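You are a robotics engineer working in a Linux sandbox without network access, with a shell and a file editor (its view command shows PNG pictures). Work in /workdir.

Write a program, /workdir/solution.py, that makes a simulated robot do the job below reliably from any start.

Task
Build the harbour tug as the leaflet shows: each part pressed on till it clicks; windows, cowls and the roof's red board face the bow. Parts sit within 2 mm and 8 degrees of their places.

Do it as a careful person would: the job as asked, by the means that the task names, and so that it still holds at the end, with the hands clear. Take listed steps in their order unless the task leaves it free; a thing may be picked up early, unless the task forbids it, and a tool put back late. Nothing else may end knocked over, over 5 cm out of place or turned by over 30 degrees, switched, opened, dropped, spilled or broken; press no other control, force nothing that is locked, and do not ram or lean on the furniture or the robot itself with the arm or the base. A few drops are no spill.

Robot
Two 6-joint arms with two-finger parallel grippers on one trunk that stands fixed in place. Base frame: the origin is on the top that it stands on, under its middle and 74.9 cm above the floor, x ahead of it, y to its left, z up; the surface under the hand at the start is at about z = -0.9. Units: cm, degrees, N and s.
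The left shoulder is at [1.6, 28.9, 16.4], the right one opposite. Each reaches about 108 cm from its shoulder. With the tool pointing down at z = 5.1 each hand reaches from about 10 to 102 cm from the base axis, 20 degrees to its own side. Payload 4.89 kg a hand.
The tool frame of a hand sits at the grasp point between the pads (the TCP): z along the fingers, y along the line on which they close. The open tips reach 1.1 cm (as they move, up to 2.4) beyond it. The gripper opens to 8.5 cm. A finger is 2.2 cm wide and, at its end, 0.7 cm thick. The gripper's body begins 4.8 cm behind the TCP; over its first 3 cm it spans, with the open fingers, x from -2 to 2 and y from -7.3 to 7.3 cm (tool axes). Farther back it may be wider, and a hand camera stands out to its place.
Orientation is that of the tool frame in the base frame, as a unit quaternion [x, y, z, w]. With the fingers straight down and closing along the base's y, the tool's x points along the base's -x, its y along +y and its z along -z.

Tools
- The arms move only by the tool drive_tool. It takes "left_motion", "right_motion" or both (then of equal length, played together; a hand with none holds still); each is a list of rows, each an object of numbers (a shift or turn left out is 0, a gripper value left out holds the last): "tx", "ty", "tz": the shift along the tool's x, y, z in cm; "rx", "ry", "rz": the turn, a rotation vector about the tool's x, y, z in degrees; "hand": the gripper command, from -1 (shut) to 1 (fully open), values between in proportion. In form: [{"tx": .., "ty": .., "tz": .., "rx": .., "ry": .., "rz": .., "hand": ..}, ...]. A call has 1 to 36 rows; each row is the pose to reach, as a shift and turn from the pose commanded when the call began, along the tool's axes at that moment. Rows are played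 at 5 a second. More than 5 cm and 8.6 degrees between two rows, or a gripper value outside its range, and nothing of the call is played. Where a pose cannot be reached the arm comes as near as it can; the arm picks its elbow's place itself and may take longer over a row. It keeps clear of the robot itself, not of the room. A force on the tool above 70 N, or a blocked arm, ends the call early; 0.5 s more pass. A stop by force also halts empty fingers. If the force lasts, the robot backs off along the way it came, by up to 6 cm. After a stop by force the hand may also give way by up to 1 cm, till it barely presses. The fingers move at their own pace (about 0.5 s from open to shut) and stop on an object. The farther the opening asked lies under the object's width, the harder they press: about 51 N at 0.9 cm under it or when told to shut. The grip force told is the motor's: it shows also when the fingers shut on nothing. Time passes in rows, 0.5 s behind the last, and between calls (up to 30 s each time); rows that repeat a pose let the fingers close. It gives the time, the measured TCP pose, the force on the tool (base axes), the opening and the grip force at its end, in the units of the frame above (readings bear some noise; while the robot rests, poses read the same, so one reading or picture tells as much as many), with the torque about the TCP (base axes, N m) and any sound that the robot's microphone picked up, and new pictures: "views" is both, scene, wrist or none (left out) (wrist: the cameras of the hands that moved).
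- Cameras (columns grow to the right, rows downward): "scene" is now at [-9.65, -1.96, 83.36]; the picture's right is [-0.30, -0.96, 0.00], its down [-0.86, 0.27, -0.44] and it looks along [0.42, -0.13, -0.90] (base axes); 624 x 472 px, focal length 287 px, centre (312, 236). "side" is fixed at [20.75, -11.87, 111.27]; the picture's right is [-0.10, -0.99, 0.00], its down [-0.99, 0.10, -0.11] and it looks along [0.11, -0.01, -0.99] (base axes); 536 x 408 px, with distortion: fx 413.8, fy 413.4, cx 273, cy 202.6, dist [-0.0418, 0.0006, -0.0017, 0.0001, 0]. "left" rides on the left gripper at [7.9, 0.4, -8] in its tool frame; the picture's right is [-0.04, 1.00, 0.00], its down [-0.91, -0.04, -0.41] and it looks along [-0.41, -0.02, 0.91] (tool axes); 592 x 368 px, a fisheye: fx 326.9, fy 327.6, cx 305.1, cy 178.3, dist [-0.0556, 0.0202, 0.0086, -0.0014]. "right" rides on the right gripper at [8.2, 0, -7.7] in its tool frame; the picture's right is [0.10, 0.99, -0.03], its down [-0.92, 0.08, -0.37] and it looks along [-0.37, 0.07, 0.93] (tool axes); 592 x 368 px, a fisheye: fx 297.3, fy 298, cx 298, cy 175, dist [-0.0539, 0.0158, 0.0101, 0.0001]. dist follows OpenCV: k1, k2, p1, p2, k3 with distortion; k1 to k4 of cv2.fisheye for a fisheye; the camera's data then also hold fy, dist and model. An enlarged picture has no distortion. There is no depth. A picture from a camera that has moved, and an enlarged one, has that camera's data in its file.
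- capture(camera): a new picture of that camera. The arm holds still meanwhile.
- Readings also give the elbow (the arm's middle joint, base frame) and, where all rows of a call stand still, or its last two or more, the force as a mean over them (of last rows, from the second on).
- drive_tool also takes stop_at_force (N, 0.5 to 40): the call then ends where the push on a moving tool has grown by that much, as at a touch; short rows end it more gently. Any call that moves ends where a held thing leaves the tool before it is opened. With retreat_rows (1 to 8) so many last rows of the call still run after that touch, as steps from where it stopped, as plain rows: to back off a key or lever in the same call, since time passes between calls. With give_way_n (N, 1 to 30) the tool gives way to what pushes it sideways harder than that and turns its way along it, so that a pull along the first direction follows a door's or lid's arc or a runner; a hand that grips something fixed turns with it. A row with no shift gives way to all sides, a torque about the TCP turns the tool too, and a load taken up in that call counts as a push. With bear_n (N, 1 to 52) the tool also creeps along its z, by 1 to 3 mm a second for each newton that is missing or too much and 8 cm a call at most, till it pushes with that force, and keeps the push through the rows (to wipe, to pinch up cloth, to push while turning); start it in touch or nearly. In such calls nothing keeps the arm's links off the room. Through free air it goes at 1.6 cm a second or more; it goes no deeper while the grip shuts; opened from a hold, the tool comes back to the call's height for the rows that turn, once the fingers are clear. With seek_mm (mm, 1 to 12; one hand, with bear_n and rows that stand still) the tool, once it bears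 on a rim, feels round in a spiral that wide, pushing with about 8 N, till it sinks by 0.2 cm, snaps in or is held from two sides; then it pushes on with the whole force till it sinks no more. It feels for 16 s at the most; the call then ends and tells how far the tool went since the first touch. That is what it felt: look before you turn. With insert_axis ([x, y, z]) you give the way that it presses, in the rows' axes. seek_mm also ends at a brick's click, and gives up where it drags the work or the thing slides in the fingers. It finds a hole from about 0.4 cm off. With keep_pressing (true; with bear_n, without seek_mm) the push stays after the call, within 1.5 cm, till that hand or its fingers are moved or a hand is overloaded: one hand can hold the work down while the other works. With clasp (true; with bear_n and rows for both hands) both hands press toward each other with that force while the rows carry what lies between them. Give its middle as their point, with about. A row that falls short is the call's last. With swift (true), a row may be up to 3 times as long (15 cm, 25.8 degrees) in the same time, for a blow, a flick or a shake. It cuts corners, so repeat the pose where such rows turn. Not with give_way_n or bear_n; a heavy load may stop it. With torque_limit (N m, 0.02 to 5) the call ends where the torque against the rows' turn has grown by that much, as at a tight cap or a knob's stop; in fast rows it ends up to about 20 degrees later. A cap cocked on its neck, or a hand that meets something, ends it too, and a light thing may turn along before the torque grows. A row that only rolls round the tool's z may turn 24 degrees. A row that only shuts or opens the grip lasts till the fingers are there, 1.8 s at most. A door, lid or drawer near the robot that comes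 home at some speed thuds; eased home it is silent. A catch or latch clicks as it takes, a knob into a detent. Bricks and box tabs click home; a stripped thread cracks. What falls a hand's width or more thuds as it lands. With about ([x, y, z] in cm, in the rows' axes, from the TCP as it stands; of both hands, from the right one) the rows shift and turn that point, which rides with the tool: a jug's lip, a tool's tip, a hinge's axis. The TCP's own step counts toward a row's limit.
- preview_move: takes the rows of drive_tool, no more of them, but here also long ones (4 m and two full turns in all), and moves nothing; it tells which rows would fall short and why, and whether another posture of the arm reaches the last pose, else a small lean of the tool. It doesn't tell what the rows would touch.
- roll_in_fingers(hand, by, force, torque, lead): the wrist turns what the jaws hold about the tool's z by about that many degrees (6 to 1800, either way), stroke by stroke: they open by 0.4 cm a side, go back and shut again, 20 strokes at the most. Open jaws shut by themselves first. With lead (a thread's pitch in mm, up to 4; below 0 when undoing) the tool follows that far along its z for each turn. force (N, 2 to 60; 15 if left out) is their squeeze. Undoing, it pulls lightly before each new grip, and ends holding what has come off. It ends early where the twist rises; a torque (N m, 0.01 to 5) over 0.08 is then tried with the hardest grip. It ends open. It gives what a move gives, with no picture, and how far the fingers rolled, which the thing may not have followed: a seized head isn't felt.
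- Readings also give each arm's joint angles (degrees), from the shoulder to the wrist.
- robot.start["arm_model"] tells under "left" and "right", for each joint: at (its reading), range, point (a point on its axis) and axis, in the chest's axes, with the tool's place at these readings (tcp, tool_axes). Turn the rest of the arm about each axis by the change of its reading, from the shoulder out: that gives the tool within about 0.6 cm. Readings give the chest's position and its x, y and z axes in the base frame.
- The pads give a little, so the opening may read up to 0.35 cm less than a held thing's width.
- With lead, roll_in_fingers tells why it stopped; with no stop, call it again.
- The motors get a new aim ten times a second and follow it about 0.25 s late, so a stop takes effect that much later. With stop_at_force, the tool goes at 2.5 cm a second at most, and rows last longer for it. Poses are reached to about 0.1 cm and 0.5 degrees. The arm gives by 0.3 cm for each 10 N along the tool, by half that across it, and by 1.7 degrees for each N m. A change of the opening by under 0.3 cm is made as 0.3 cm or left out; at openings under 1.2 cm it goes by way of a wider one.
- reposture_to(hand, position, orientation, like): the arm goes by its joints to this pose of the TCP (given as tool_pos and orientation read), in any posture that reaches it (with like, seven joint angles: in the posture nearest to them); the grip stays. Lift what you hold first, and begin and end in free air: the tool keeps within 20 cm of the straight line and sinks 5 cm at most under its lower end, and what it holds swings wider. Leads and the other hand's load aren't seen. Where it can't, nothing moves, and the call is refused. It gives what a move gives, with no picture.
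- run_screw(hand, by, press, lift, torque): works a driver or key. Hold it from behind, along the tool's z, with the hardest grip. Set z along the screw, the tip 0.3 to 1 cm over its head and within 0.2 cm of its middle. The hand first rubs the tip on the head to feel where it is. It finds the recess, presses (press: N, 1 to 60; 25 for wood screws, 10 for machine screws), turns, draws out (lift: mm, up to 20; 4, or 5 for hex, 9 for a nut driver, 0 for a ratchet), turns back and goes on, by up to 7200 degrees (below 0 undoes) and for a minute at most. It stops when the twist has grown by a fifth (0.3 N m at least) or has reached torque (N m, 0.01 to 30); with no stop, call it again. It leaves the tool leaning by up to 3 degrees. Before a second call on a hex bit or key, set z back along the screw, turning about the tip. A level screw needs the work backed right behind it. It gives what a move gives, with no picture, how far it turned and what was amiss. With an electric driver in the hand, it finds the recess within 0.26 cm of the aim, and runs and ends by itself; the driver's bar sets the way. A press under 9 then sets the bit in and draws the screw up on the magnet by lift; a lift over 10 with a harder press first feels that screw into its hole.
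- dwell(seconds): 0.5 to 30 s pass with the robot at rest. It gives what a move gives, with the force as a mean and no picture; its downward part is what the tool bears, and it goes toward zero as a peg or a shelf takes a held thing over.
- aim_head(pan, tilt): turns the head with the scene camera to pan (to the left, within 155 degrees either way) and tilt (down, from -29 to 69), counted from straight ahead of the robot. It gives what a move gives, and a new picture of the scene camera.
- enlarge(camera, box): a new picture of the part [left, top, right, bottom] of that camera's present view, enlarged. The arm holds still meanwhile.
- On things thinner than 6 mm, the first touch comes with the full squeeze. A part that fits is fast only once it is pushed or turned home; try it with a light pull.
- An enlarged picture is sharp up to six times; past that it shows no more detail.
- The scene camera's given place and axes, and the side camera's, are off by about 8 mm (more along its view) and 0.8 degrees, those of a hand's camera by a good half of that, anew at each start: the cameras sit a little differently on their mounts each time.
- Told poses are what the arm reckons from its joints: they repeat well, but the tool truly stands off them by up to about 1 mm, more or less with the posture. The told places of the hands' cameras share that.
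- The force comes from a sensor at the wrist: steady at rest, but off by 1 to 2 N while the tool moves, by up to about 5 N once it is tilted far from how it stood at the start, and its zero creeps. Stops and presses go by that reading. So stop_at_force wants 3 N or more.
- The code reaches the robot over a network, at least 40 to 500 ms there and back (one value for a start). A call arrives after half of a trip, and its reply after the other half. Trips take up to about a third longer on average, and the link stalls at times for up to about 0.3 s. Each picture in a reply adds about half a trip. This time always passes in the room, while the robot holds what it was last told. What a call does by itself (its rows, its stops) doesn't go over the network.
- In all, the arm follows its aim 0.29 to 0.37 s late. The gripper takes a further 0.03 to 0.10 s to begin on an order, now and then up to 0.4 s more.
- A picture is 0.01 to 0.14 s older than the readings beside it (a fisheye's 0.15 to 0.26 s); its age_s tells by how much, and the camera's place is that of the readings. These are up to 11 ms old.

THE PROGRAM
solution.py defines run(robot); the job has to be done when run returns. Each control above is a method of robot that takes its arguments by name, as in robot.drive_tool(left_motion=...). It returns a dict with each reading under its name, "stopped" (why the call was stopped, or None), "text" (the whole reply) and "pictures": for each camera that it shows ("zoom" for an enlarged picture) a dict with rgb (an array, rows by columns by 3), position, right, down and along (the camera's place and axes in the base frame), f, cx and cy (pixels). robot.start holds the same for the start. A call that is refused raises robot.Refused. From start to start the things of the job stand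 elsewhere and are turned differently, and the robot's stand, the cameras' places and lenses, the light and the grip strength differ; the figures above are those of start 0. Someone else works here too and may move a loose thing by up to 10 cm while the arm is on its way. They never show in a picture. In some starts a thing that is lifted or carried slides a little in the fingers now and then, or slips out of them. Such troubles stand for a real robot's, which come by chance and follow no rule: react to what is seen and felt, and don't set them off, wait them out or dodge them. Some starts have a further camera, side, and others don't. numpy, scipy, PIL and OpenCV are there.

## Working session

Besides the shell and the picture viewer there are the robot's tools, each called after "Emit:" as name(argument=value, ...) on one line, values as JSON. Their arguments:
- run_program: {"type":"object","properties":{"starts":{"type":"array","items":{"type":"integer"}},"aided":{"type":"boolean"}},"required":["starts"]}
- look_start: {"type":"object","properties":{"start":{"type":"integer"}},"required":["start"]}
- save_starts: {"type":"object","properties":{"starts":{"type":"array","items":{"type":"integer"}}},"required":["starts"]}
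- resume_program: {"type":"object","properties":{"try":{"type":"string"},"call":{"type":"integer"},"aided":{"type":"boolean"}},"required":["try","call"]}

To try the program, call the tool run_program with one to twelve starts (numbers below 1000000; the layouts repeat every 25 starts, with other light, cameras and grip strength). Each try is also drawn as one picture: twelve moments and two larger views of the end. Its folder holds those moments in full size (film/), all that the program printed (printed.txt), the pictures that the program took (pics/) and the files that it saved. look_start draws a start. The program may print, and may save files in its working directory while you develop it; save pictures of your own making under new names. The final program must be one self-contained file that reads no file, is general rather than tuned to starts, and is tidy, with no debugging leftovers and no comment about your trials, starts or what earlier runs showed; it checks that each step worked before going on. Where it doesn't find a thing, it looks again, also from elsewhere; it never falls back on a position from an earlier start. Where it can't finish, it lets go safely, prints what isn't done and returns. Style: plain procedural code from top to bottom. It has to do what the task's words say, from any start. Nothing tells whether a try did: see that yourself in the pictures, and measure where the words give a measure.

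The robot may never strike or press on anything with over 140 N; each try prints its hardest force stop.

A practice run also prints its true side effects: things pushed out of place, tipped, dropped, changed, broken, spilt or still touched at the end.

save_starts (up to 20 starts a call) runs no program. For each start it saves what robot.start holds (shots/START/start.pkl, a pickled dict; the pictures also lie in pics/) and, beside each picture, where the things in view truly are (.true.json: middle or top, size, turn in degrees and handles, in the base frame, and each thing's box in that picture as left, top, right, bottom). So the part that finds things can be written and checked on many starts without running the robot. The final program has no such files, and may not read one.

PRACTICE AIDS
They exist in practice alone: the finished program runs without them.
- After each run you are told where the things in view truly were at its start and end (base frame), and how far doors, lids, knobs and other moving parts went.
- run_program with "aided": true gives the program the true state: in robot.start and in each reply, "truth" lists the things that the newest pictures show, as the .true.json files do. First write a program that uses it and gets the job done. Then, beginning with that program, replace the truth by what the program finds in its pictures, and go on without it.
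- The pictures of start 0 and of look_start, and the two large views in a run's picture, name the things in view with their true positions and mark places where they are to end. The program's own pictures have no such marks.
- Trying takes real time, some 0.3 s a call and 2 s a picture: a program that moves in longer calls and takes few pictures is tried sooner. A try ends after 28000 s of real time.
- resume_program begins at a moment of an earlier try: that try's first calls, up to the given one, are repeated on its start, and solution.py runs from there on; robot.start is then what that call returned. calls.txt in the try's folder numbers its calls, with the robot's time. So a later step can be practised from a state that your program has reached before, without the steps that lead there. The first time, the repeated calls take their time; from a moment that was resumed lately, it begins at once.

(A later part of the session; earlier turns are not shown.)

Emit:
run_program(starts=[41,36,38,57])

```text
start 41: the program ran to its end; ended at 2059 s after 885 calls; force stops 0; side effects: none; picture: runs/020_start41/film.png
truly, at the start (base frame, cm): deckhouse middle [45.6, -2.7, 1.9], turned -74.0 degrees; towing winch middle [49.8, 22.5, 1.8], turned 65.0 degrees; engine hatch middle [48.8, -14.7, 1.2], turned 163.0 degrees; lifeboat middle [30.8, 22.7, 1.4], turned -47.0 degrees; anchor windlass middle [39.9, -47.5, 0.3], turned -169.0 degrees; wheelhouse middle [29.6, -42.5, 1.9], turned -150.0 degrees; wheelhouse roof middle [47.6, -48.1, 0.3], turned -178.0 degrees; signal mast middle [35.6, 32.9, 0.8], turned 68.0 degrees; roof beacon middle [20.1, -31.1, 0.2], turned 166.0 degrees; smokestack middle [45.4, 29.8, 1.7], turned -114.0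 degrees; smokestack crown middle [48.4, 33.5, 0.9], turned -63.0 degrees; bollard middle [42.5, -24.0, 1.0], turned -136.0 degrees; bollard middle [22.1, 42.5, 0.2], turned 32.0 degrees; bollard middle [28.1, -34.3, 1.0], turned 155.0 degrees; life raft middle [31.7, 36.8, 1.0], turned 88.0 degrees; life raft middle [48.9, -22.3, 1.0], turned -58.0 degrees
truly, at the end (base frame, cm): deckhouse middle [32.0, -5.0, 5.8], turned -86.0 degrees; towing winch middle [31.4, 4.6, 5.7], turned -86.0 degrees; engine hatch middle [31.1, 8.8, 5.1], turned 94.0 degrees; lifeboat middle [31.1, 8.8, 6.5], turned 94.0 degrees; anchor windlass middle [32.6, -14.6, 5.4], turned -86.0 degrees; wheelhouse middle [32.2, -9.2, 8.5], turned -86.0 degrees; wheelhouse roof middle [32.2, -9.2, 10.3], turned -86.0 degrees; signal mast middle [32.1, -7.8, 14.4], turned 94.0 degrees; roof beacon middle [32.3, -10.6, 11.6], turned -47.0 degrees; smokestack middle [31.9, -3.8, 9.0], turned -45.0 degrees; smokestack crown middle [31.9, -3.8, 11.2], turned 62.0 degrees; bollard middle [32.8, -18.0, 5.3], turned -129.0 degrees; bollard middle [32.6, 12.7, 5.3], turned 167.0 degrees; bollard middle [29.1, 12.4, 5.3], turned -178.0 degrees; life raft middle [27.5, -1.0, 5.3], turned -86.0 degrees; life raft middle [35.9, -0.5, 5.3], turned 94.0 degrees
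Trying again: the arm was stopped on its way.
Trying again: the arm was stopped on its way.
Trying again: the red light could not be lifted.
Trying again: the green light has not gone home.
Trying again: the beacon could not be lifted.
Trying again: the beacon did not go on its peg.
The tug is built.

start 36: the program ran to its end; ended at 1263 s after 537 calls; force stops 0; side effects: none; picture: runs/020_start36/film.png
truly, at the start (base frame, cm): deckhouse middle [44.3, 6.4, 1.6], turned 95.0 degrees; towing winch middle [47.8, 45.9, 1.4], turned -114.0 degrees; engine hatch middle [41.3, -6.5, 0.9], turned 9.0 degrees; lifeboat middle [31.9, 32.7, 1.1], turned 153.0 degrees; anchor windlass middle [18.4, -35.8, 0.0], turned 50.0 degrees; wheelhouse middle [44.6, -24.9, 1.6], turned 112.0 degrees; wheelhouse roof middle [34.4, -40.1, -0.1], turned 24.0 degrees; signal mast middle [31.4, 54.5, -0.4], turned 146.0 degrees; roof beacon middle [51.3, -29.8, -0.2], turned -48.0 degrees; smokestack middle [43.8, 35.0, 1.4], turned 132.0 degrees; smokestack crown middle [43.5, 28.5, 0.6], turned -96.0 degrees; bollard middle [20.3, 53.1, -0.2], turned -41.0 degrees; bollard middle [26.5, 54.1, -0.2], turned 122.0 degrees; bollard middle [43.8, -18.3, 0.7], turned -104.0 degrees; life raft middle [42.3, 53.3, -0.2], turned 54.0 degrees; life raft middle [51.9, -18.0, -0.2], turned 140.0 degrees
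truly, at the end (base frame, cm): deckhouse middle [28.6, 6.0, 5.6], turned -90.0 degrees; towing winch middle [28.5, 15.7, 5.4], turned -90.0 degrees; engine hatch middle [28.5, 19.9, 4.8], turned -90.0 degrees; lifeboat middle [28.5, 19.9, 6.3], turned -90.0 degrees; anchor windlass middle [28.6, -3.9, 5.1], turned -90.0 degrees; wheelhouse middle [44.6, -24.9, 1.6], turned 112.0 degrees; wheelhouse roof middle [34.4, -40.1, -0.1], turned 24.0 degrees; signal mast middle [31.4, 54.5, -0.4], turned 146.0 degrees; roof beacon middle [51.3, -29.8, -0.2], turned -48.0 degrees; smokestack middle [43.6, 34.9, 1.4], turned -165.0 degrees; smokestack crown middle [43.6, 28.5, 0.6], turned -96.0 degrees; bollard middle [26.7, 23.7, 5.0], turned 177.0 degrees; bollard middle [30.3, 23.7, 5.0], turned 155.0 degrees; bollard middle [28.6, -7.3, 5.0], turned -4.0 degrees; life raft middle [24.3, 10.2, 5.1], turned -90.0 degrees; life raft middle [32.8, 10.2, 5.1], turned 90.0 degrees
Trying again: the cowl has not gone home.
Trying again: the peg for the cowl is not where it seemed to be.
Trying again: the arm was stopped on its way.
Trying again: the fingers did not close on the cowl.
Trying again: the peg for the cowl is not where it seemed to be.
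Trying again: the peg for the cowl is not where it seemed to be.
Trying again: the peg for the cowl is not where it seemed to be.
Not finished: the cowl could not be fitted. Not fitted: cowl, cowl, red light, green light, wheelhouse, smokestack, roof, crown, mast, beacon.

start 38: the program ran to its end; ended at 2152 s after 826 calls; force stops 0; side effects: none; picture: runs/020_start38/film.png
truly, at the start (base frame, cm): deckhouse middle [44.7, -8.3, 2.2], turned 91.0 degrees; towing winch middle [41.9, 20.2, 2.1], turned 169.0 degrees; engine hatch middle [38.0, -20.1, 1.5], turned -12.0 degrees; lifeboat middle [25.2, 18.7, 1.7], turned -172.0 degrees; anchor windlass middle [15.9, -31.8, 0.9], turned 174.0 degrees; wheelhouse middle [43.3, -44.7, 2.2], turned -145.0 degrees; wheelhouse roof middle [35.6, -43.3, 1.4], turned 160.0 degrees; signal mast middle [27.0, 41.8, 0.2], turned 161.0 degrees; roof beacon middle [24.3, -42.7, 1.3], turned -47.0 degrees; smokestack middle [55.6, 18.0, 1.2], turned -35.0 degrees; smokestack crown middle [32.1, 31.6, 1.2], turned 33.0 degrees; bollard middle [24.7, -32.9, 1.3], turned 75.0 degrees; bollard middle [23.7, 25.2, 1.3], turned 15.0 degrees; bollard middle [15.0, -23.1, 0.4], turned 118.0 degrees; life raft middle [48.1, 10.0, 1.3], turned 124.0 degrees; life raft middle [39.2, -26.2, 1.3], turned 144.0 degrees
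truly, at the end (base frame, cm): deckhouse middle [28.5, -8.2, 6.2], turned -96.0 degrees; towing winch middle [29.5, 1.6, 6.1], turned -96.0 degrees; engine hatch middle [29.9, 5.8, 5.5], turned -96.0 degrees; lifeboat middle [29.9, 5.8, 7.0], turned 84.0 degrees; anchor windlass middle [27.4, -18.1, 5.8], turned 84.0 degrees; wheelhouse middle [28.0, -12.6, 8.9], turned -96.0 degrees; wheelhouse roof middle [28.0, -12.6, 10.8], turned -96.0 degrees; signal mast middle [28.2, -11.1, 15.0], turned 83.0 degrees; roof beacon middle [27.9, -14.0, 12.1], turned -24.0 degrees; smokestack middle [28.6, -7.1, 9.5], turned -112.0 degrees; smokestack crown middle [28.6, -7.1, 11.7], turned -139.0 degrees; bollard middle [27.1, -21.5, 5.7], turned -8.0 degrees; bollard middle [32.1, 9.4, 5.7], turned 128.0 degrees; bollard middle [28.5, 9.8, 5.7], turned 173.0 degrees; life raft middle [33.2, -4.4, 5.7], turned 84.0 degrees; life raft middle [24.6, -3.5, 5.7], turned -96.0 degrees
Trying again: the green light has not gone home.
Trying again: the green light has not gone home.
Trying again: the green light has not gone home.
Trying again: the arm has no free way.
The tug is built.

start 57: the program ran to its end; ended at 1378 s after 582 calls; force stops 0; side effects: none; picture: runs/020_start57/film.png
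truly, at the start (base frame, cm): deckhouse middle [42.3, -9.8, 2.1], turned 85.0 degrees; towing winch middle [36.5, 17.2, 2.0], turned -22.0 degrees; engine hatch middle [42.7, -24.5, 1.4], turned 128.0 degrees; lifeboat middle [49.2, 15.7, 1.2], turned 136.0 degrees; anchor windlass middle [29.6, -37.3, 1.4], turned 115.0 degrees; wheelhouse middle [53.8, -43.4, 1.2], turned 93.0 degrees; wheelhouse roof middle [21.1, -43.7, 1.3], turned 10.0 degrees; signal mast middle [17.2, 34.1, 0.1], turned -3.0 degrees; roof beacon middle [46.4, -34.2, 1.2], turned -178.0 degrees; smokestack middle [14.8, 31.7, 1.0], turned -57.0 degrees; smokestack crown middle [34.0, 31.2, 0.8], turned -35.0 degrees; bollard middle [21.8, 28.5, 1.2], turned -26.0 degrees; bollard middle [42.8, 28.4, 1.2], turned -46.0 degrees; bollard middle [22.3, -56.1, 0.3], turned 39.0 degrees; life raft middle [50.4, 23.1, 0.3], turned -52.0 degrees; life raft middle [44.6, -40.9, 1.2], turned -82.0 degrees
truly, at the end (base frame, cm): deckhouse middle [29.0, -13.6, 6.1], turned -89.0 degrees; towing winch middle [28.8, -3.9, 5.9], turned -89.0 degrees; engine hatch middle [28.8, 0.3, 5.4], turned -89.0 degrees; lifeboat middle [28.8, 0.3, 6.8], turned 91.0 degrees; anchor windlass middle [29.1, -23.3, 5.6], turned 91.0 degrees; wheelhouse middle [53.8, -43.4, 1.2], turned 93.0 degrees; wheelhouse roof middle [21.1, -43.7, 1.3], turned 10.0 degrees; signal mast middle [17.2, 34.1, 0.1], turned -3.0 degrees; roof beacon middle [46.4, -34.2, 1.2], turned -178.0 degrees; smokestack middle [14.8, 31.7, 1.0], turned -57.0 degrees; smokestack crown middle [34.0, 31.2, 0.8], turned -35.0 degrees; bollard middle [30.5, 4.1, 5.5], turned 170.0 degrees; bollard middle [29.2, -26.7, 5.5], turned 4.0 degrees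; bollard middle [26.9, 4.0, 5.5], turned 139.0 degrees; life raft middle [24.7, -9.4, 5.6], turned -89.0 degrees; life raft middle [33.1, -9.3, 5.6], turned 91.0 degrees
Trying again: the cowl has not gone home.
Trying again: the peg for the cowl is not where it seemed to be.
Trying again: the peg for the cowl is not where it seemed to be.
Trying again: the peg for the cowl is not where it seemed to be.
Trying again: the peg for the cowl is not where it seemed to be.
Trying again: the peg for the cowl is not where it seemed to be.
Trying again: the peg for the cowl is not where it seemed to be.
Trying again: the peg for the cowl is not where it seemed to be.
Not finished: the cowl could not be fitted. Not fitted: cowl, cowl, red light, green light, wheelhouse, smokestack, roof, crown, mast, beacon.
```

```bash
cd /workdir && ls && wc -l src/*.py && cat src/n_work.py
```

```text
__pycache__
ba.py
ba2.py
base.py
d7.pkl
dev0.py
dev1.py
dump.py
ed.py
ex.py
ex2.py
ex3.py
ex4.py
ex5.py
exbase.py
fitkit.py
keep
kin.py
kit0.py
kitfit.pkl
lib.py
mk.sh
mock.py
ov.py
p0.txt
pics
runs
shots
showlog.py
sm.py
solution.py
src
start0
t1.py
t10.py
t11.py
t12.py
t13.py
t14.py
t15.py
t16.py
t17.py
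t18.py
t19.py
t2.py
t20.py
t21.py
t22.py
t23.py
t24.py
t3.py
t4.py
t5.py
t6.py
t7.py
t8.py
t9.py
tints0.pkl
tints1.pkl
util.py
vw.py
    84 src/a_geom.py
    46 src/b_shapes.py
    88 src/c_kit.py
    55 src/d_model.py
   104 src/e_edges.py
   154 src/f_arm.py
    66 src/g_room.py
   164 src/h_move.py
   234 src/i_look.py
   142 src/j_colour.py
   217 src/k_find.py
   104 src/l_stock.py
   212 src/m_grasp.py
   333 src/n_work.py
  2003 total
# ---------------------------------------------------------------- handling the parts

ON_PEG = .38
PRESS_ASIDE = {'deckhouse': -1.18, 'cowl': -.9}
PROBES = sorted(((.13 * (i + j % 2 / 2), .113 * j, 0) for i, j in product(range(-4, 5), range(-3, 4))),
                key=lambda offset: np.hypot(offset[0], 1.5 * offset[1]))[:25]


def approach(hand, goal, slow):
    """Moves straight to a pose, the last stretch slowly, and tells whether nothing was touched on the way."""
    way = tool(hand)[:3, 3] - goal[:3, 3]
    near = shift(min(slow, norm(way)) * unit(way)) @ goal
    return drive(hand, [*line(tool(hand), near, .45), *line(near, goal, .12), goal], stop_at_force=4)


def bear_down(hand, newtons):
    """Pushes straight down with a force, until the hand sinks no more."""
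    for _ in range(3):
        drive(hand, [tool(hand)] * 3, bear_n=float(np.clip(newtons, 1, 52)), insert_axis=(-tool(hand)[2, :3]).tolist())
        if force(hand)[2] > .85 * newtons - 1.5:
            break


def boat_cover(hull):
    return [(world.body_model, hull), (world.peg_model, hull)]


def sight_boat(view, cover):
    """The hull's pose as a close picture shows it, and the support for it."""
    return fit_edges(world.peg_model, world.hull, [view], (.12, .12, .04, 1e-4, 1e-4, .003), (.35, .13),
                     hand_cover(view) + cover + [(world.body_model, world.hull)])


def let_go(slant=1):
    """Opens the fingers a little and draws back. The part is then loose where it was held."""
    held, T = world.held, tool(world.held.hand)
    part = Record(kind=held.kind, pose=T @ held.pose, middle=spot(T @ held.pose, world.kit[held.kind].middle),
                  belief=1, merit=0, checked=False)
    world.held = None
    world.loose.append(part)
    drive(held.hand, [T], max(held.width, opening(held.hand)) + RELEASE_PLAY)
    slide(held.hand, backed(T, slant, held.depth), .6)
    return part


def pick_up(part, plan):
    """Takes a last look at a part from just above, grasps it and lifts it."""
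    hand, model = plan.hand, world.kit[part.kind]
    height = plan.depth if plan.slant else HOVER
    use(hand)
    travel(hand, joints_for(hand, backed(plan.source @ plan.grasp, plan.slant, height)), plan.width + plan.play)
    view = photograph(hand, part.middle, model.radius + 1)
    seen, support = fit_edges(model, part.pose, [view], (.15, .15, .04, .01, .01, .03), (.4, .2, .12),
                              hand_cover(view) + boat_cover(world.hull))
    if 0 < support < .42 or apart(spot(seen, model.middle), part.middle) > .6:
        raise Trouble(f'the {part.kind} is no longer where it was')
    source = seen @ inv(part.pose) @ plan.source
    goal = source @ plan.grasp
    if not approach(hand, goal, .8):
        if norm(tool(hand)[:3, 3] - goal[:3, 3]) > .25:
            slide(hand, backed(goal, plan.slant, height))
            raise Trouble(f'something is in the way of grasping the {part.kind}')
        slide(hand, shift(.1 * Z) @ tool(hand))
    drive(hand, [tool(hand)] * 2, 0)
    off = (inv(tool(hand)) @ goal)[:3, 3] * (1, 0, 1)
    world.held = Record(hand=hand, kind=part.kind, pose=shift(off) @ inv(plan.grasp), width=plan.width, depth=plan.depth, source=source)
    forget(part)
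    if not EMPTY < opening(hand) < plan.width + .9:
        let_go(plan.slant)
        raise Trouble(f'the fingers did not close on the {part.kind}')
    if not slide(hand, backed(goal, plan.slant, height), .6):
        raise Trouble(f'the {part.kind} could not be lifted')


def carry_to(places):
    """Takes the held part to just above that one of the places where it can best be let go, and gives that place."""
    held = world.held
    grasp = Record(pose=inv(held.pose), width=held.width, depth=held.depth)
    costs = stance_costs(held.hand, held.kind, shift(.15 * Z) @ places, grasp, RELEASE_PLAY, [0, 1], obstacles())
    if not np.isfinite(costs.min()):
        raise NoWay(f'the {held.kind} cannot be set down there as it is held')
    place = places[costs.argmin()]
    travel(held.hand, joints_for(held.hand, shift(HOVER * Z) @ place @ grasp.pose))
    return place


def lay_down(place):
    """Lowers the held part until something touches, and lets it go."""
    hand, goal = world.held.hand, place @ inv(world.held.pose)
    travel(hand, joints_for(hand, shift(HOVER * Z) @ goal))
    corners = carry(place, world.kit[world.held.kind].corners)
    drop = (corners[:, 2] - floor_height(corners)).min()
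    approach(hand, shift(-(drop + .2) * Z) @ goal, 1.2)
    slide(hand, shift(.08 * Z) @ tool(hand))
    let_go()


def check_grip(view):
    """Corrects where the held part is believed to sit between the fingers."""
    held, model = world.held, world.kit[world.held.kind]
    own, fingers = Record(**{**vars(view), 'pose': inv(view.tool) @ view.pose}), [(hand_cover(view)[0][0], np.eye(4))]
    kept, support = fit_edges(model, held.pose, [own], (.05, .02, .05, .01, .02, .01), (.2, .1), fingers)
    slid, slid_support = fit_edges(model, held.pose, [own], (.4, .02, .4, .01, .15, .01), (.9, .5, .2, .1), fingers)
    if abs(opening(held.hand) + .1 - held.width) > .25 or max(support, slid_support) < .4:
        raise Trouble(f'the {held.kind} does not sit well between the fingers')
    if slid_support > max(support + .15, .55):
        held.pose = slid
    else:
        middle = spot(held.pose, model.middle)
        across = unit(np.cross(Y, middle - own.pose[:3, 3]))
        held.pose = shift(across * (across @ (spot(kept, model.middle) - middle))) @ held.pose


def aim_at(seat, home):
    """Takes the held part over its seat, looks at both, and gives the pose in which the part is home."""
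    hand, radius = world.held.hand, max(world.kit[seat.kind].radius + 3, 7)
    travel(hand, joints_for(hand, shift(HOVER * Z) @ home @ inv(world.held.pose)))
    for has_tracked in (False, True):
        view = photograph(hand, home[:3, 3] + (HOVER / 2 + .5) * Z, radius)
        check_grip(view)
        hull, support = sight_boat(view, [])
        seen = hull @ inv(world.hull) @ home
        is_near = norm((seen - home)[:3, 3]) < .3
        if support > .45 and is_near or has_tracked:
            return seen if support > .6 and is_near else home
        track_hull(hand)
        home = carry_to(seat_poses(seat))


def touch_down(hand, goal, start):
    """Lowers the held part from a height over its goal till it bears, and gives the height at which it does."""
    over = [shift(height * Z) @ goal for height in np.arange(PEG + .35, start + .01, .45)[::-1]]
    lift = shift(max(over[0][2, 3] - tool(hand)[2, 3], 0) * Z) @ tool(hand)
    if drive(hand, [lift, lift, *over, over[-1]], stop_at_force=8):
        unloaded = force(hand)[2]
        if not drive(hand, shift(np.outer(np.arange(PEG + .35, -.4, -.1), Z)) @ goal, stop_at_force=4):
            bear_down(hand, unloaded + 5)
        height = tool(hand)[2, 3] - goal[2, 3]
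        if force(hand)[2] > unloaded + 2.5:
            bear_down(hand, unloaded + 1.5)
        if height > -.3:
            return height
    slide(hand, shift(HOVER * Z) @ goal, .6)
    raise Trouble(f'the peg for the {world.held.kind} is not where it seemed to be')


def set_on_peg(home):
    """Lowers the held part onto its peg. Where it lands on top of the peg, it is lifted and tried a little to the side."""
    hand, goal, heights = world.held.hand, home @ inv(world.held.pose), []
    closing = unit(goal[:3, 1] * (1, 1, 0))
    goals = shift(PROBES @ np.array([np.cross(closing, Z), closing, Z])) @ goal
    for probe in goals:
        heights.append(touch_down(hand, probe, PEG + .35 if heights else HOVER))
        if heights[-1] < ON_PEG or np.ptp(heights) > .28:
            if heights[-1] > min(heights):
                touch_down(hand, goals[np.argmin(heights)], PEG + .35)
            return
    slide(hand, shift(HOVER * Z) @ goal, .6)
    raise Trouble(f'the {world.held.kind} did not go on its peg')


def hover_to_press(seat, first_hand, part=None):
    """Brings shut finger tips over the part on a seat. Gives the hand, and its pose when they touch the part at home."""
    model, aside = world.kit[seat.kind], PRESS_ASIDE.get(seat.kind, 0) * world.scale * X
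    top = aside + model.skin[np.abs(model.skin - aside)[:, :2].max(1) < 1, 2].max() * Z
    home, stances = world.hull @ seat.pose, []
    T = home @ shift(top + tip_reach(0) * Z) @ turn(Z, np.arange(0, 360, 90 if KIT[seat.kind][2] else 30)) @ DOWN
    fixed = np.concatenate([obstacles(part), home @ part_boxes(seat.kind)])
    for hand in SIDE:
        gaps = np.min([clearance(hand, joints_for(hand, shift(up * Z) @ T), hand_boxes(0, 0), fixed, .4) for up in (.4, HOVER)], 0)
        costs = np.abs(joints_for(hand, T) - joints(hand)).max(1) / 100 - 10 * gaps + 2 * (hand != first_hand)
        stances += [(cost, hand, U) for cost, U in zip(costs[gaps > .1], T[gaps > .1])]
    if not stances:
        raise NoWay(f'the {seat.kind} cannot be reached from above')
    _, hand, T = min(stances, key=lambda stance: stance[0])
    use(hand)
    travel(hand, joints_for(hand, shift(3 * Z) @ T), 0)
    return hand, T


def press_home(seat, hand, part=None):
    """Sees that a part stands on its peg, and presses on it, harder and harder, till all parts so far have clicked.

    Gives the height at which the part then stands over its seat.
    """
    model, due = world.kit[seat.kind], sum(other.filled or other is seat for other in world.seats)
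    for has_tracked in (False, True):
        hand, T = hover_to_press(seat, hand, part)
        standing = shift(.15 * Z) @ world.hull @ seat.pose
        view = photograph(hand, spot(standing, model.middle), model.radius + 3)
        hull, support = sight_boat(view, [(model, standing)])
        moved = (hull @ inv(world.hull) @ standing - standing)[:3, 3] * (1, 1, 0)
        if support > .5 and norm(moved) < .15 or has_tracked:
            break
        track_hull(hand)
    seen, support = fit_edges(model, standing, [view], (.1, .1, .1, .05, .05, .03), (.3, .15), hand_cover(view) + boat_cover(world.hull))
    if 0 < support < .42 or apart(seen[:3, 3], standing[:3, 3]) > .4:
        raise Trouble(f'the {seat.kind} does not stand on its peg')
    if not approach(hand, shift(-.4 * Z) @ T, 1.4):
        bear_down(hand, 4)
        for newtons in (16, 27, 38, 50):
            if world.clicks < due and tool(hand)[2, 3] - T[2, 3] < ON_PEG + .08:
                bear_down(hand, newtons)
        bear_down(hand, 4)
    height = tool(hand)[2, 3] - T[2, 3]
    slide(hand, shift(HOVER * Z) @ T)
    return height


def mend(hand):
    """Where a fitted part was heard to come loose, presses on all of them again, the latest first."""
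    fitted = [seat for seat in world.seats if seat.filled]
    for seat in fitted[::-1]:
        if world.clicks < len(fitted):
            try:
                press_home(seat, hand)
            except Trouble:
                continue
    world.clicks = len(fitted)


def recover():
    """After a mishap, lays down what is still held, or looks for what was dropped."""
    held = world.held
    if not held:
        return
    drive(held.hand, [tool(held.hand)] * 3)
    if opening(held.hand) < EMPTY:
        world.held = None
        scan(tool(held.hand)[:3, 3] * (1, 1, 0))
        return
    model = world.kit[held.kind]
    base = np.r_[spot(held.source, model.middle)[:2], carry(held.source, model.corners)[:, 2].min() - 1]
    places = [shift(point) @ turn(Z, yaw) @ shift(-base) @ held.source
              for point in free_spots(held.kind, base, None) for yaw in range(0, 360, 30)]
    lay_down(carry_to(np.array(places)))


def relay(part, seat):
    """Lays a part down in a better place and way. If need be, the arm beside it makes room for the other one."""
    near = nearer_hand(part.middle)
    plan = plan_detour(part, seat, False) or plan_detour(part, seat, True)
    is_cramped = not plan
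    if is_cramped:
        park(near, part.middle)
        plan = plan_detour(part, seat, False) or plan_detour(part, seat, True)
    if plan:
        pick_up(part, plan)
        lay_down(plan.target)
    if is_cramped:
        park(near)
    if not plan:
        raise Trouble(f'there is no way to grasp the {seat.kind}')


def is_on_seat(part, seat):
    home = world.hull @ seat.pose
    return norm((part.pose - home)[:3, 3]) < .45 and turned_from(seat.kind, part.pose, home) < 10


def fill(seat):
    """Fits a part to a seat. One that cannot be taken there in one grasp is first laid down in a better way."""
    is_stuck, clicks = False, world.clicks
    for _ in range(9):
        try:
            recover()
            part = locate(seat)
            hand = nearer_hand(part.middle)
            if is_stuck or not is_on_seat(part, seat):
                plan, is_stuck = plan_fitting(part, seat), False
                if not plan:
                    relay(part, seat)
                    continue
                pick_up(part, plan)
                set_on_peg(aim_at(seat, plan.target))
                part, hand = let_go(), plan.hand
            clicks = min(clicks, world.clicks)
            height = press_home(seat, hand, part)
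            if not -.3 < height < (.3 if world.clicks > clicks else .06):
                is_stuck = True
                raise Trouble(f'the {seat.kind} has not gone home')
            forget(part)
            seat.filled = True
            model_boat()
            return mend(hand)
        except Trouble as trouble:
            print(f'Trying again: {trouble}.')
    raise GiveUp(f'the {seat.kind} could not be fitted')


# ---------------------------------------------------------------- the job

def start_up(robot):
    """Finds the hull, from it the bench, and the true places of the cameras. Till then, the arms keep well away from all."""
    vars(world).update(robot=robot, reading=robot.start, clicks=0, held=None, loose=[], seats=[], rest={}, grey={},
                       tints=dict(TINTS), scale=.98, hull=shift((32, 0, 4)) @ turn(Z, -90))
    world.mount = {hand: inv(tool(hand)) @ camera_pose(robot.start['pictures'][hand]) for hand in SIDE}
    world.mount_error = {hand: np.eye(4) for hand in SIDE}
    world.room = {'bench': shift((30, 0, 4)) @ bench_boxes(12), 'clutter': box([(0, -70, -2)], [(70, 70, 9)]),
                  'leaflet': leaflet_boxes(np.array([49., 40, 0]), np.array([49., -42, 0]))}
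    model_boat()
    draw_back()
    world.hull = find_hull('left')
    place_bench()
    for hand in SIDE:
        park(hand)
    calibrate()
    place_bench()
    build_kit()
    world.seats = list_seats()


def place_bench():
    bench = world.bench = shift(world.hull[:3, 3]) @ turn(Z, np.degrees(np.arctan(world.hull[1, 1] / world.hull[0, 1])))
    world.room.update(bench=bench @ bench_boxes(0), clutter=bench @ box([(-30, 42, -5)], [(40, 80, 4)]),
                      leaflet=bench @ leaflet_boxes(np.array([20., 28, -5]), np.array([20., -29, -5])))


def run(robot):
    try:
        start_up(robot)
        survey(0)
        for seat in world.seats:
            fill(seat)
        print('The tug is built.')
    except (GiveUp, Trouble, robot.Refused) as reason:
        missing = [seat.kind for seat in world.seats if not seat.filled]
        print(f'Not finished: {reason}. Not fitted: {", ".join(missing) or "all parts"}.')
    for step in (recover, lambda: use('left'), lambda: use('right')):
        try:
            step()
        except (Trouble, robot.Refused) as reason:
            print(f'The hands could not be cleared: {reason}.')
```

```bash
cd /workdir && cat sm.py && python sm.py runs/020_start* | head -150
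```

```text
import sys,re,numpy as np
def nums(s): return [float(x) for x in re.findall(r'-?\d+\.?\d*',s)]
def summarize(d,only=None):
    L=open(d+'/out.txt').read().split('\n'); cur=''; goal=None; pg=None; out=[]
    for l in L:
        if l.startswith('=====SEAT'): out.append(cur); cur=l.split('SEAT')[1].split(' cpu')[0].replace('call ','#')+':'
        elif l.startswith('PLAN'):
            m=re.search(r'([lr] \d+/\d+v? c\S+)',l); cur+=' [%s%s]'%('D ' if 'detour' in l else '',m.group(1) if m else 'none')
        elif l.startswith('GOAL'): goal=nums(l)
        elif l.startswith('PRESSGOAL'): pg=nums(l); cur+=' |P'
        elif l.startswith('!! TROUBLE'): cur+=' !!'+l[11:]
        elif l.startswith('   fit') and '-f' in sys.argv:
            n=nums(l.split('sup')[1]); cur+=' %s%d(%s)'%(l.split()[1][0]+l.split()[2][0],100*n[0],','.join('%d'%round(100*x) for x in n[1:4]))
        elif l.startswith('HULL'): cur+=' TRACK'+l[4:]
        elif l.startswith('PARK') and cur: cur+=' PARK'
        elif l.startswith('TOUCH'): n=nums(l); cur+=' h%d'%round(100*n[0])+'(%d,%d)'%(round(100*(n[3]+n[1]-goal[0])),round(100*(n[4]+n[2]-goal[1])))*(abs(n[3]-goal[0])+abs(n[4]-goal[1])>.03 and n[0]<.42)
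        elif l.startswith(' #'):
            m=re.match(r' #(\d+) \S+ (\S+) . \d+ (\[.*?\]) F (\[.*?\]) w (\S+)(.*)',l); st=m.group(2); p=nums(m.group(3)); F=nums(m.group(4)); x=m.group(6)
            if 0: pass
            elif 'bear_down<press' in st: cur+=' %d@%d'%(round(100*(p[2]-pg[2])),F[2])
            elif st.startswith('approach<pick') and 'FORCE' in x: cur+=' touch'
            elif 'stopped' in x and 'FORCE' not in x: cur+=' {#%s %s %s}'%(m.group(1),st,x[:150])
            if 'heard' in x: cur+='*'+('' if 'snap' in x else x.split('heard')[1][:20])
    out.append(cur); return out
if __name__=='__main__':
    for d in sys.argv[1:]:
        if d[0]!='-':
            print(d)
            for l in summarize(d):
                if '-t' not in sys.argv or '!!' in l or '{' in l or 'TRACK' in l: print(l[:1200])
runs/020_start36

 0 bollard #74: [l 34/52 c1.8] h17 |P 12@3 10@17 0@24* 1@3
 1 bollard #102: [none] [D l 52/52 c5.4] [l 49/37v c1.2] h9 |P 11@3 9@14 -2@24* -1@4
 2 bollard #143: [r 57/29v c1.2] h14 |P 11@5 10@16 -1@24* 0@2
 3 life raft #172: [none] [D l 7/7v c-0.2] [l 38/52v c0.9] h11 |P 19@3 15@16 1@24* 5@4
 4 life raft #215: [l 37/52 c2.6] h15 |P 14@5 11@17 -2@26* 2@3
 5 windlass #242: [r 57/45v c1.6] h66 h21(2,-12) |P 12@5 10@16 5@25 -4@35* -1@6
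 6 hatch #275: [r 0/0 c-2.2] h8 |P 9@4 6@15 -4@27* -3@4
 7 winch #301: [l 0/0 c-2.7] h24 |P 16@5 15@15 12@26 2@36* 4@5
 8 lifeboat #328: [l 1/0 c-1.5] h-3 |P 12@5 -1@15* 0@3
 9 deckhouse #352: [l 0/0 c-2.7] h6 |P 12@5 10@16 9@27 0@36* 2@3
 10 cowl #381: [none] [D none] [D l 18/44 c1.4] [l 14/15v c-1.2] h21 |P -28@3 -51@13 -53@26 -53@36 -54@49 -49@6 [l 31/60 c1.7] !!touch_down the peg for the cowl is not where it seemed to be {#446 travel<carry_to<recover  heard: thud stopped in row 20 (left hand): the held thing left the tool; the commanded pose is now the measured one}*: thud stopped in ro !!carry_to the arm was stopped on its way [none] [D l 13/75 c0.9] !!pick_up the fingers did not close on the cowl [none] [D l 15/15 c1.4] [l 58/29v c1.8] !!touch_down the peg for the cowl is not where it seemed to be [l 66/22v c1.3] !!touch_down the peg for the cowl is not where it seemed to be [l 59/29v c1.5] !!touch_down the peg for the cowl is not where it seemed to be
runs/020_start38

 0 bollard #76: [l 42/45v c1.0] h11 |P 9@3 -3@12* -3@3
 1 bollard #101: [none] [D r 26/26 c2.7] [r 49/37v c1.2] h7 |P 6@5 4@14 -5@24* -4@3
 2 bollard #144: [r 49/37v c0.9] h14 |P 17@3 15@18 6@24* 7@3
 3 life raft #169: [none] [D l 15/15 c-0.7] [l 52/37v c0.2] h15 |P 12@5 9@15 3@25 -8@35* 2@5
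 4 life raft #211: [r 45/45v c0.7] h14 |P 13@6 10@14 0@24* 4@4
 5 windlass #238: [none] [D r 54/54 c33.6] touch [none] [D r 31/31 c8.5] [r 64/37v c1.3] h15 |P 17@3 15@14 11@24 2@38* 5@4
 6 hatch #295: [r 0/0 c-2.2] h9 |P 11@3 9@15 7@28 -4@35* -2@3
 7 winch #321: [l 0/0 c-2.7] h14 |P 12@5 11@15 1@25* 2@3
 8 lifeboat #347: [l 7/7v c-1.8] h8 |P 9@4 4@15 -7@24* -3@3
 9 deckhouse #372: [r 0/0 c-2.8] h15 |P 14@3 12@17 9@27 0@38* 1@3
 10 cowl #401: [l 61/30v c1.6] h12 |P 14@4 10@14 -1@24* 3@5
 11 cowl #427: [l 53/37v c2.0] h8 |P 16@5 11@14 1@27* 4@6
 12 red light #454: [l 51/37v c1.4] h57 h11(9,2) |P 11@5 3@15 -4@26* 0@4
 13 green light #486: [none] [D r 1/0 c2.7] [r 43/44v c1.4] h14 |P 15@5 10@13 5@26 5@37 4@48 15@7 [r 0/0 c-1.2] h19 |P 18@5 11@15 6@26 5@37 5@51 16@6 [r 0/0 c-1.2] h63 h24(10,-12) |P 18@3 12@14 6@26 5@37 5@51 16@7 [r 0/0 c-1.2] h22 |P 15@5 9@14 0@25* 5@4
 14 wheelhouse #617: [r 0/0 c-2.7] h14 |P 17@5 15@16 4@25* 6@2
 15 smokestack #646: [none] [D l 0/0 c-2.3] [l 52/37v c-0.7] !!aim_at the arm has no free way [l 52/37v c-0.8] h9 |P 12@3 7@14 -1@24* 0@3
 16 roof #702: [r 0/0 c-1.9] h9 |P 18@4 16@15 5@27* 6@5
 17 crown #728: [l 8/7 c-0.5] h11 |P 10@5 8@14 -3@24* 0@3
 18 mast #755: [none] [D l 19/19v c0.5] [l 55/37v c1.5] h13 |P 12@4 6@15 -4@24* -1@6
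 19 beacon #796: [r 14/75 c3.3] h24 |P 17@4 14@14 5@26* 7@5
runs/020_start41

 0 bollard #75: [l 48/37v c1.3] h13 |P 7@5 -5@14* -5@5
 1 bollard #99: [r 49/37v c1.4] h10 |P 7@3 6@17 -6@26* -5@3
 2 bollard #125: [r 12/75 c1.6] h21 |P 14@5 4@14* 5@3
 3 life raft #149: [r 45/45v c1.1] h43 h74 h45 |P 15@4 12@15 3@24 -5@35* 0@6
 4 life raft #187: [l 52/37v c0.2] h18 |P 11@5 8@14 -3@25* 1@5
 5 windlass #214: [none] [D r 3/0 c-0.0] {#229 approach<lay_down<relay  stopped in row 5 (right hand): the held thing left the tool; the commanded pose is now the measured one} [r 7/7v c-2.1] h25 |P 13@5 11@16 8@27 -1@36* 2@6
 6 hatch #265: [r 0/0 c-2.2] {#275 travel<aim_at<fill  stopped in row 16 (right hand): the held thing left the tool; the commanded pose is now the measured one} !!aim_at the arm was stopped on its way [none] [D r 44/45 c1.9] [r 52/37v c0.8] h6 |P 8@5 -4@15* -3@3
 7 winch #319: [l 0/0 c-2.7] h22 |P 12@5 7@15 -1@26* 0@2
 8 lifeboat #346: [l 2/0 c-1.8] h4 |P 6@4 -6@13* -4@5
 9 deckhouse #370: [r 0/0 c-2.8] h9 |P 13@5 11@15 10@25 1@37* 2@5
 10 cowl #398: [r 30/60 c2.8] h6 |P |P -35@3 -58@13 -65@24* -63@4
 11 cowl #430: [l 37/52 c2.2] {#441 travel<aim_at<fill  stopped in row 19 (left hand): the held thing left the tool; the commanded pose is now the measured one} !!aim_at the arm was stopped on its way [r 44/44v c2.4] h22 |P TRACK [ 0.08 -0.13] -0.0 |P 12@2 8@14 -3@25* 2@3
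 12 red light #477: [r 13/74 c2.5] {#487 slide<pick_up<fill  stopped in row 5 (right hand): the held thing left the tool; the commanded pose is now the measured one} !!pick_up the red light could not be lifted [r 13/74 c2.5] h26 |P 14@5 1@13* 2@3
 13 green light #514: [l 59/29v c1.1] h19 |P 13@4 5@14 3@27 2@36 1@49 10@8 [r 0/0 c-1.1] h20 |P 14@4 10@15 -2@24* 2@3
 14 wheelhouse #568: [r 7/7v c-1.6] h17 |P 14@5 12@15 11@26 1@36* 3@5
 15 smokestack #598: [r 37/52v c0.3] h13 |P 11@4 9@15 -1@26* 0@3
 16 roof #629: [r 0/0 c-0.9] h22 |P 13@4 11@15 9@26 -1@37* 2@3
 17 crown #657: [l 1/0 c-1.1] h16 |P 12@4 10@14 7@26 -5@37* -2@5
 18 mast #686: [l 55/37v c1.2] h18 |P 11@3 7@14 -5@24* 0@5
 19 beacon #712: [none] [D r 44/22 c5.7] [r 15/75 c3.2] {#736 slide<pick_up<fill  stopped in row 5 (right hand): the held thing left the tool; the commanded pose is now the measured one} !!pick_up the beacon could not be lifted [r 14/75 c3.2] h65 h67 h65 h65 h58 h52 h65 h66 h67 h66 h63 h67 h64 h66 h65 h67 h66 h65 h67 h66 h66 h65 h63 h66 h66 !!set_on_peg the beacon did not go on its peg [r 15/75 c2.7] h17 |P 14@4 4@13* 5@2
runs/020_start57

 0 bollard #76: [l 49/37v c1.2] h10 |P 13@5 10@15 1@27* 2@3
 1 bollard #102: [r 26/59v c2.4] h7 |P 8@3 6@15 -3@25* -2@3
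 2 bollard #128: [l 34/52 c1.4] h66 h69 h66 h23(16,2) |P 8@5 6@17 -3@24* -2@3
 3 life raft #167: [none] [D r 0/0 c-1.1] [r 45/44v c0.5] h16 |P 10@3 7@16 2@25 -6@37* -1@6
 4 life raft #208: [l 45/45v c2.8] h11 |P 14@4 10@14 1@27* 5@3
 5 windlass #235: [none] [D r 10/10v c3.4] [r 49/52 c1.8] h23 |P 7@3 5@14 2@26 -7@36* -4@4
 6 hatch #280: [r 0/0 c-2.2] h8 |P 8@5 6@16 -4@25* -3@3
 7 winch #307: [l 0/0 c-2.7] h20 |P 18@5 16@15 5@25* 7@2
 8 lifeboat #334: [l 33/15 c-0.9] h1 |P 13@4 9@14 -1@25* 3@3
 9 deckhouse #360: [r 0/0 c-2.8] h6 |P 10@3 8@17 7@25 -5@37* -3@4
 10 cowl #390: [none] [D l 45/44v c-0.9] [l 0/0 c-2.5] h20 |P -27@4 -51@13 -53@25 -54@37 -54@49 -51@8 [l 60/30v c1.6] !!touch_down the peg for the cowl is not where it seemed to be [l 60/30v c1.6] !!touch_down the peg for the cowl is not where it seemed to be [l 60/30v c1.6] !!touch_down the peg for the cowl is not where it seemed to be [l 60/30v c1.6] !!touch_down the peg for the cowl is not where it seemed to be [l 59/30v c1.6] !!touch_down the peg for the cowl is not where it seemed to be [l 59/30v c1.6] !!touch_down the peg for the cowl is not where it seemed to be [l 60/30v c1.6] !!touch_down the peg for the cowl is not where it seemed to be
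```

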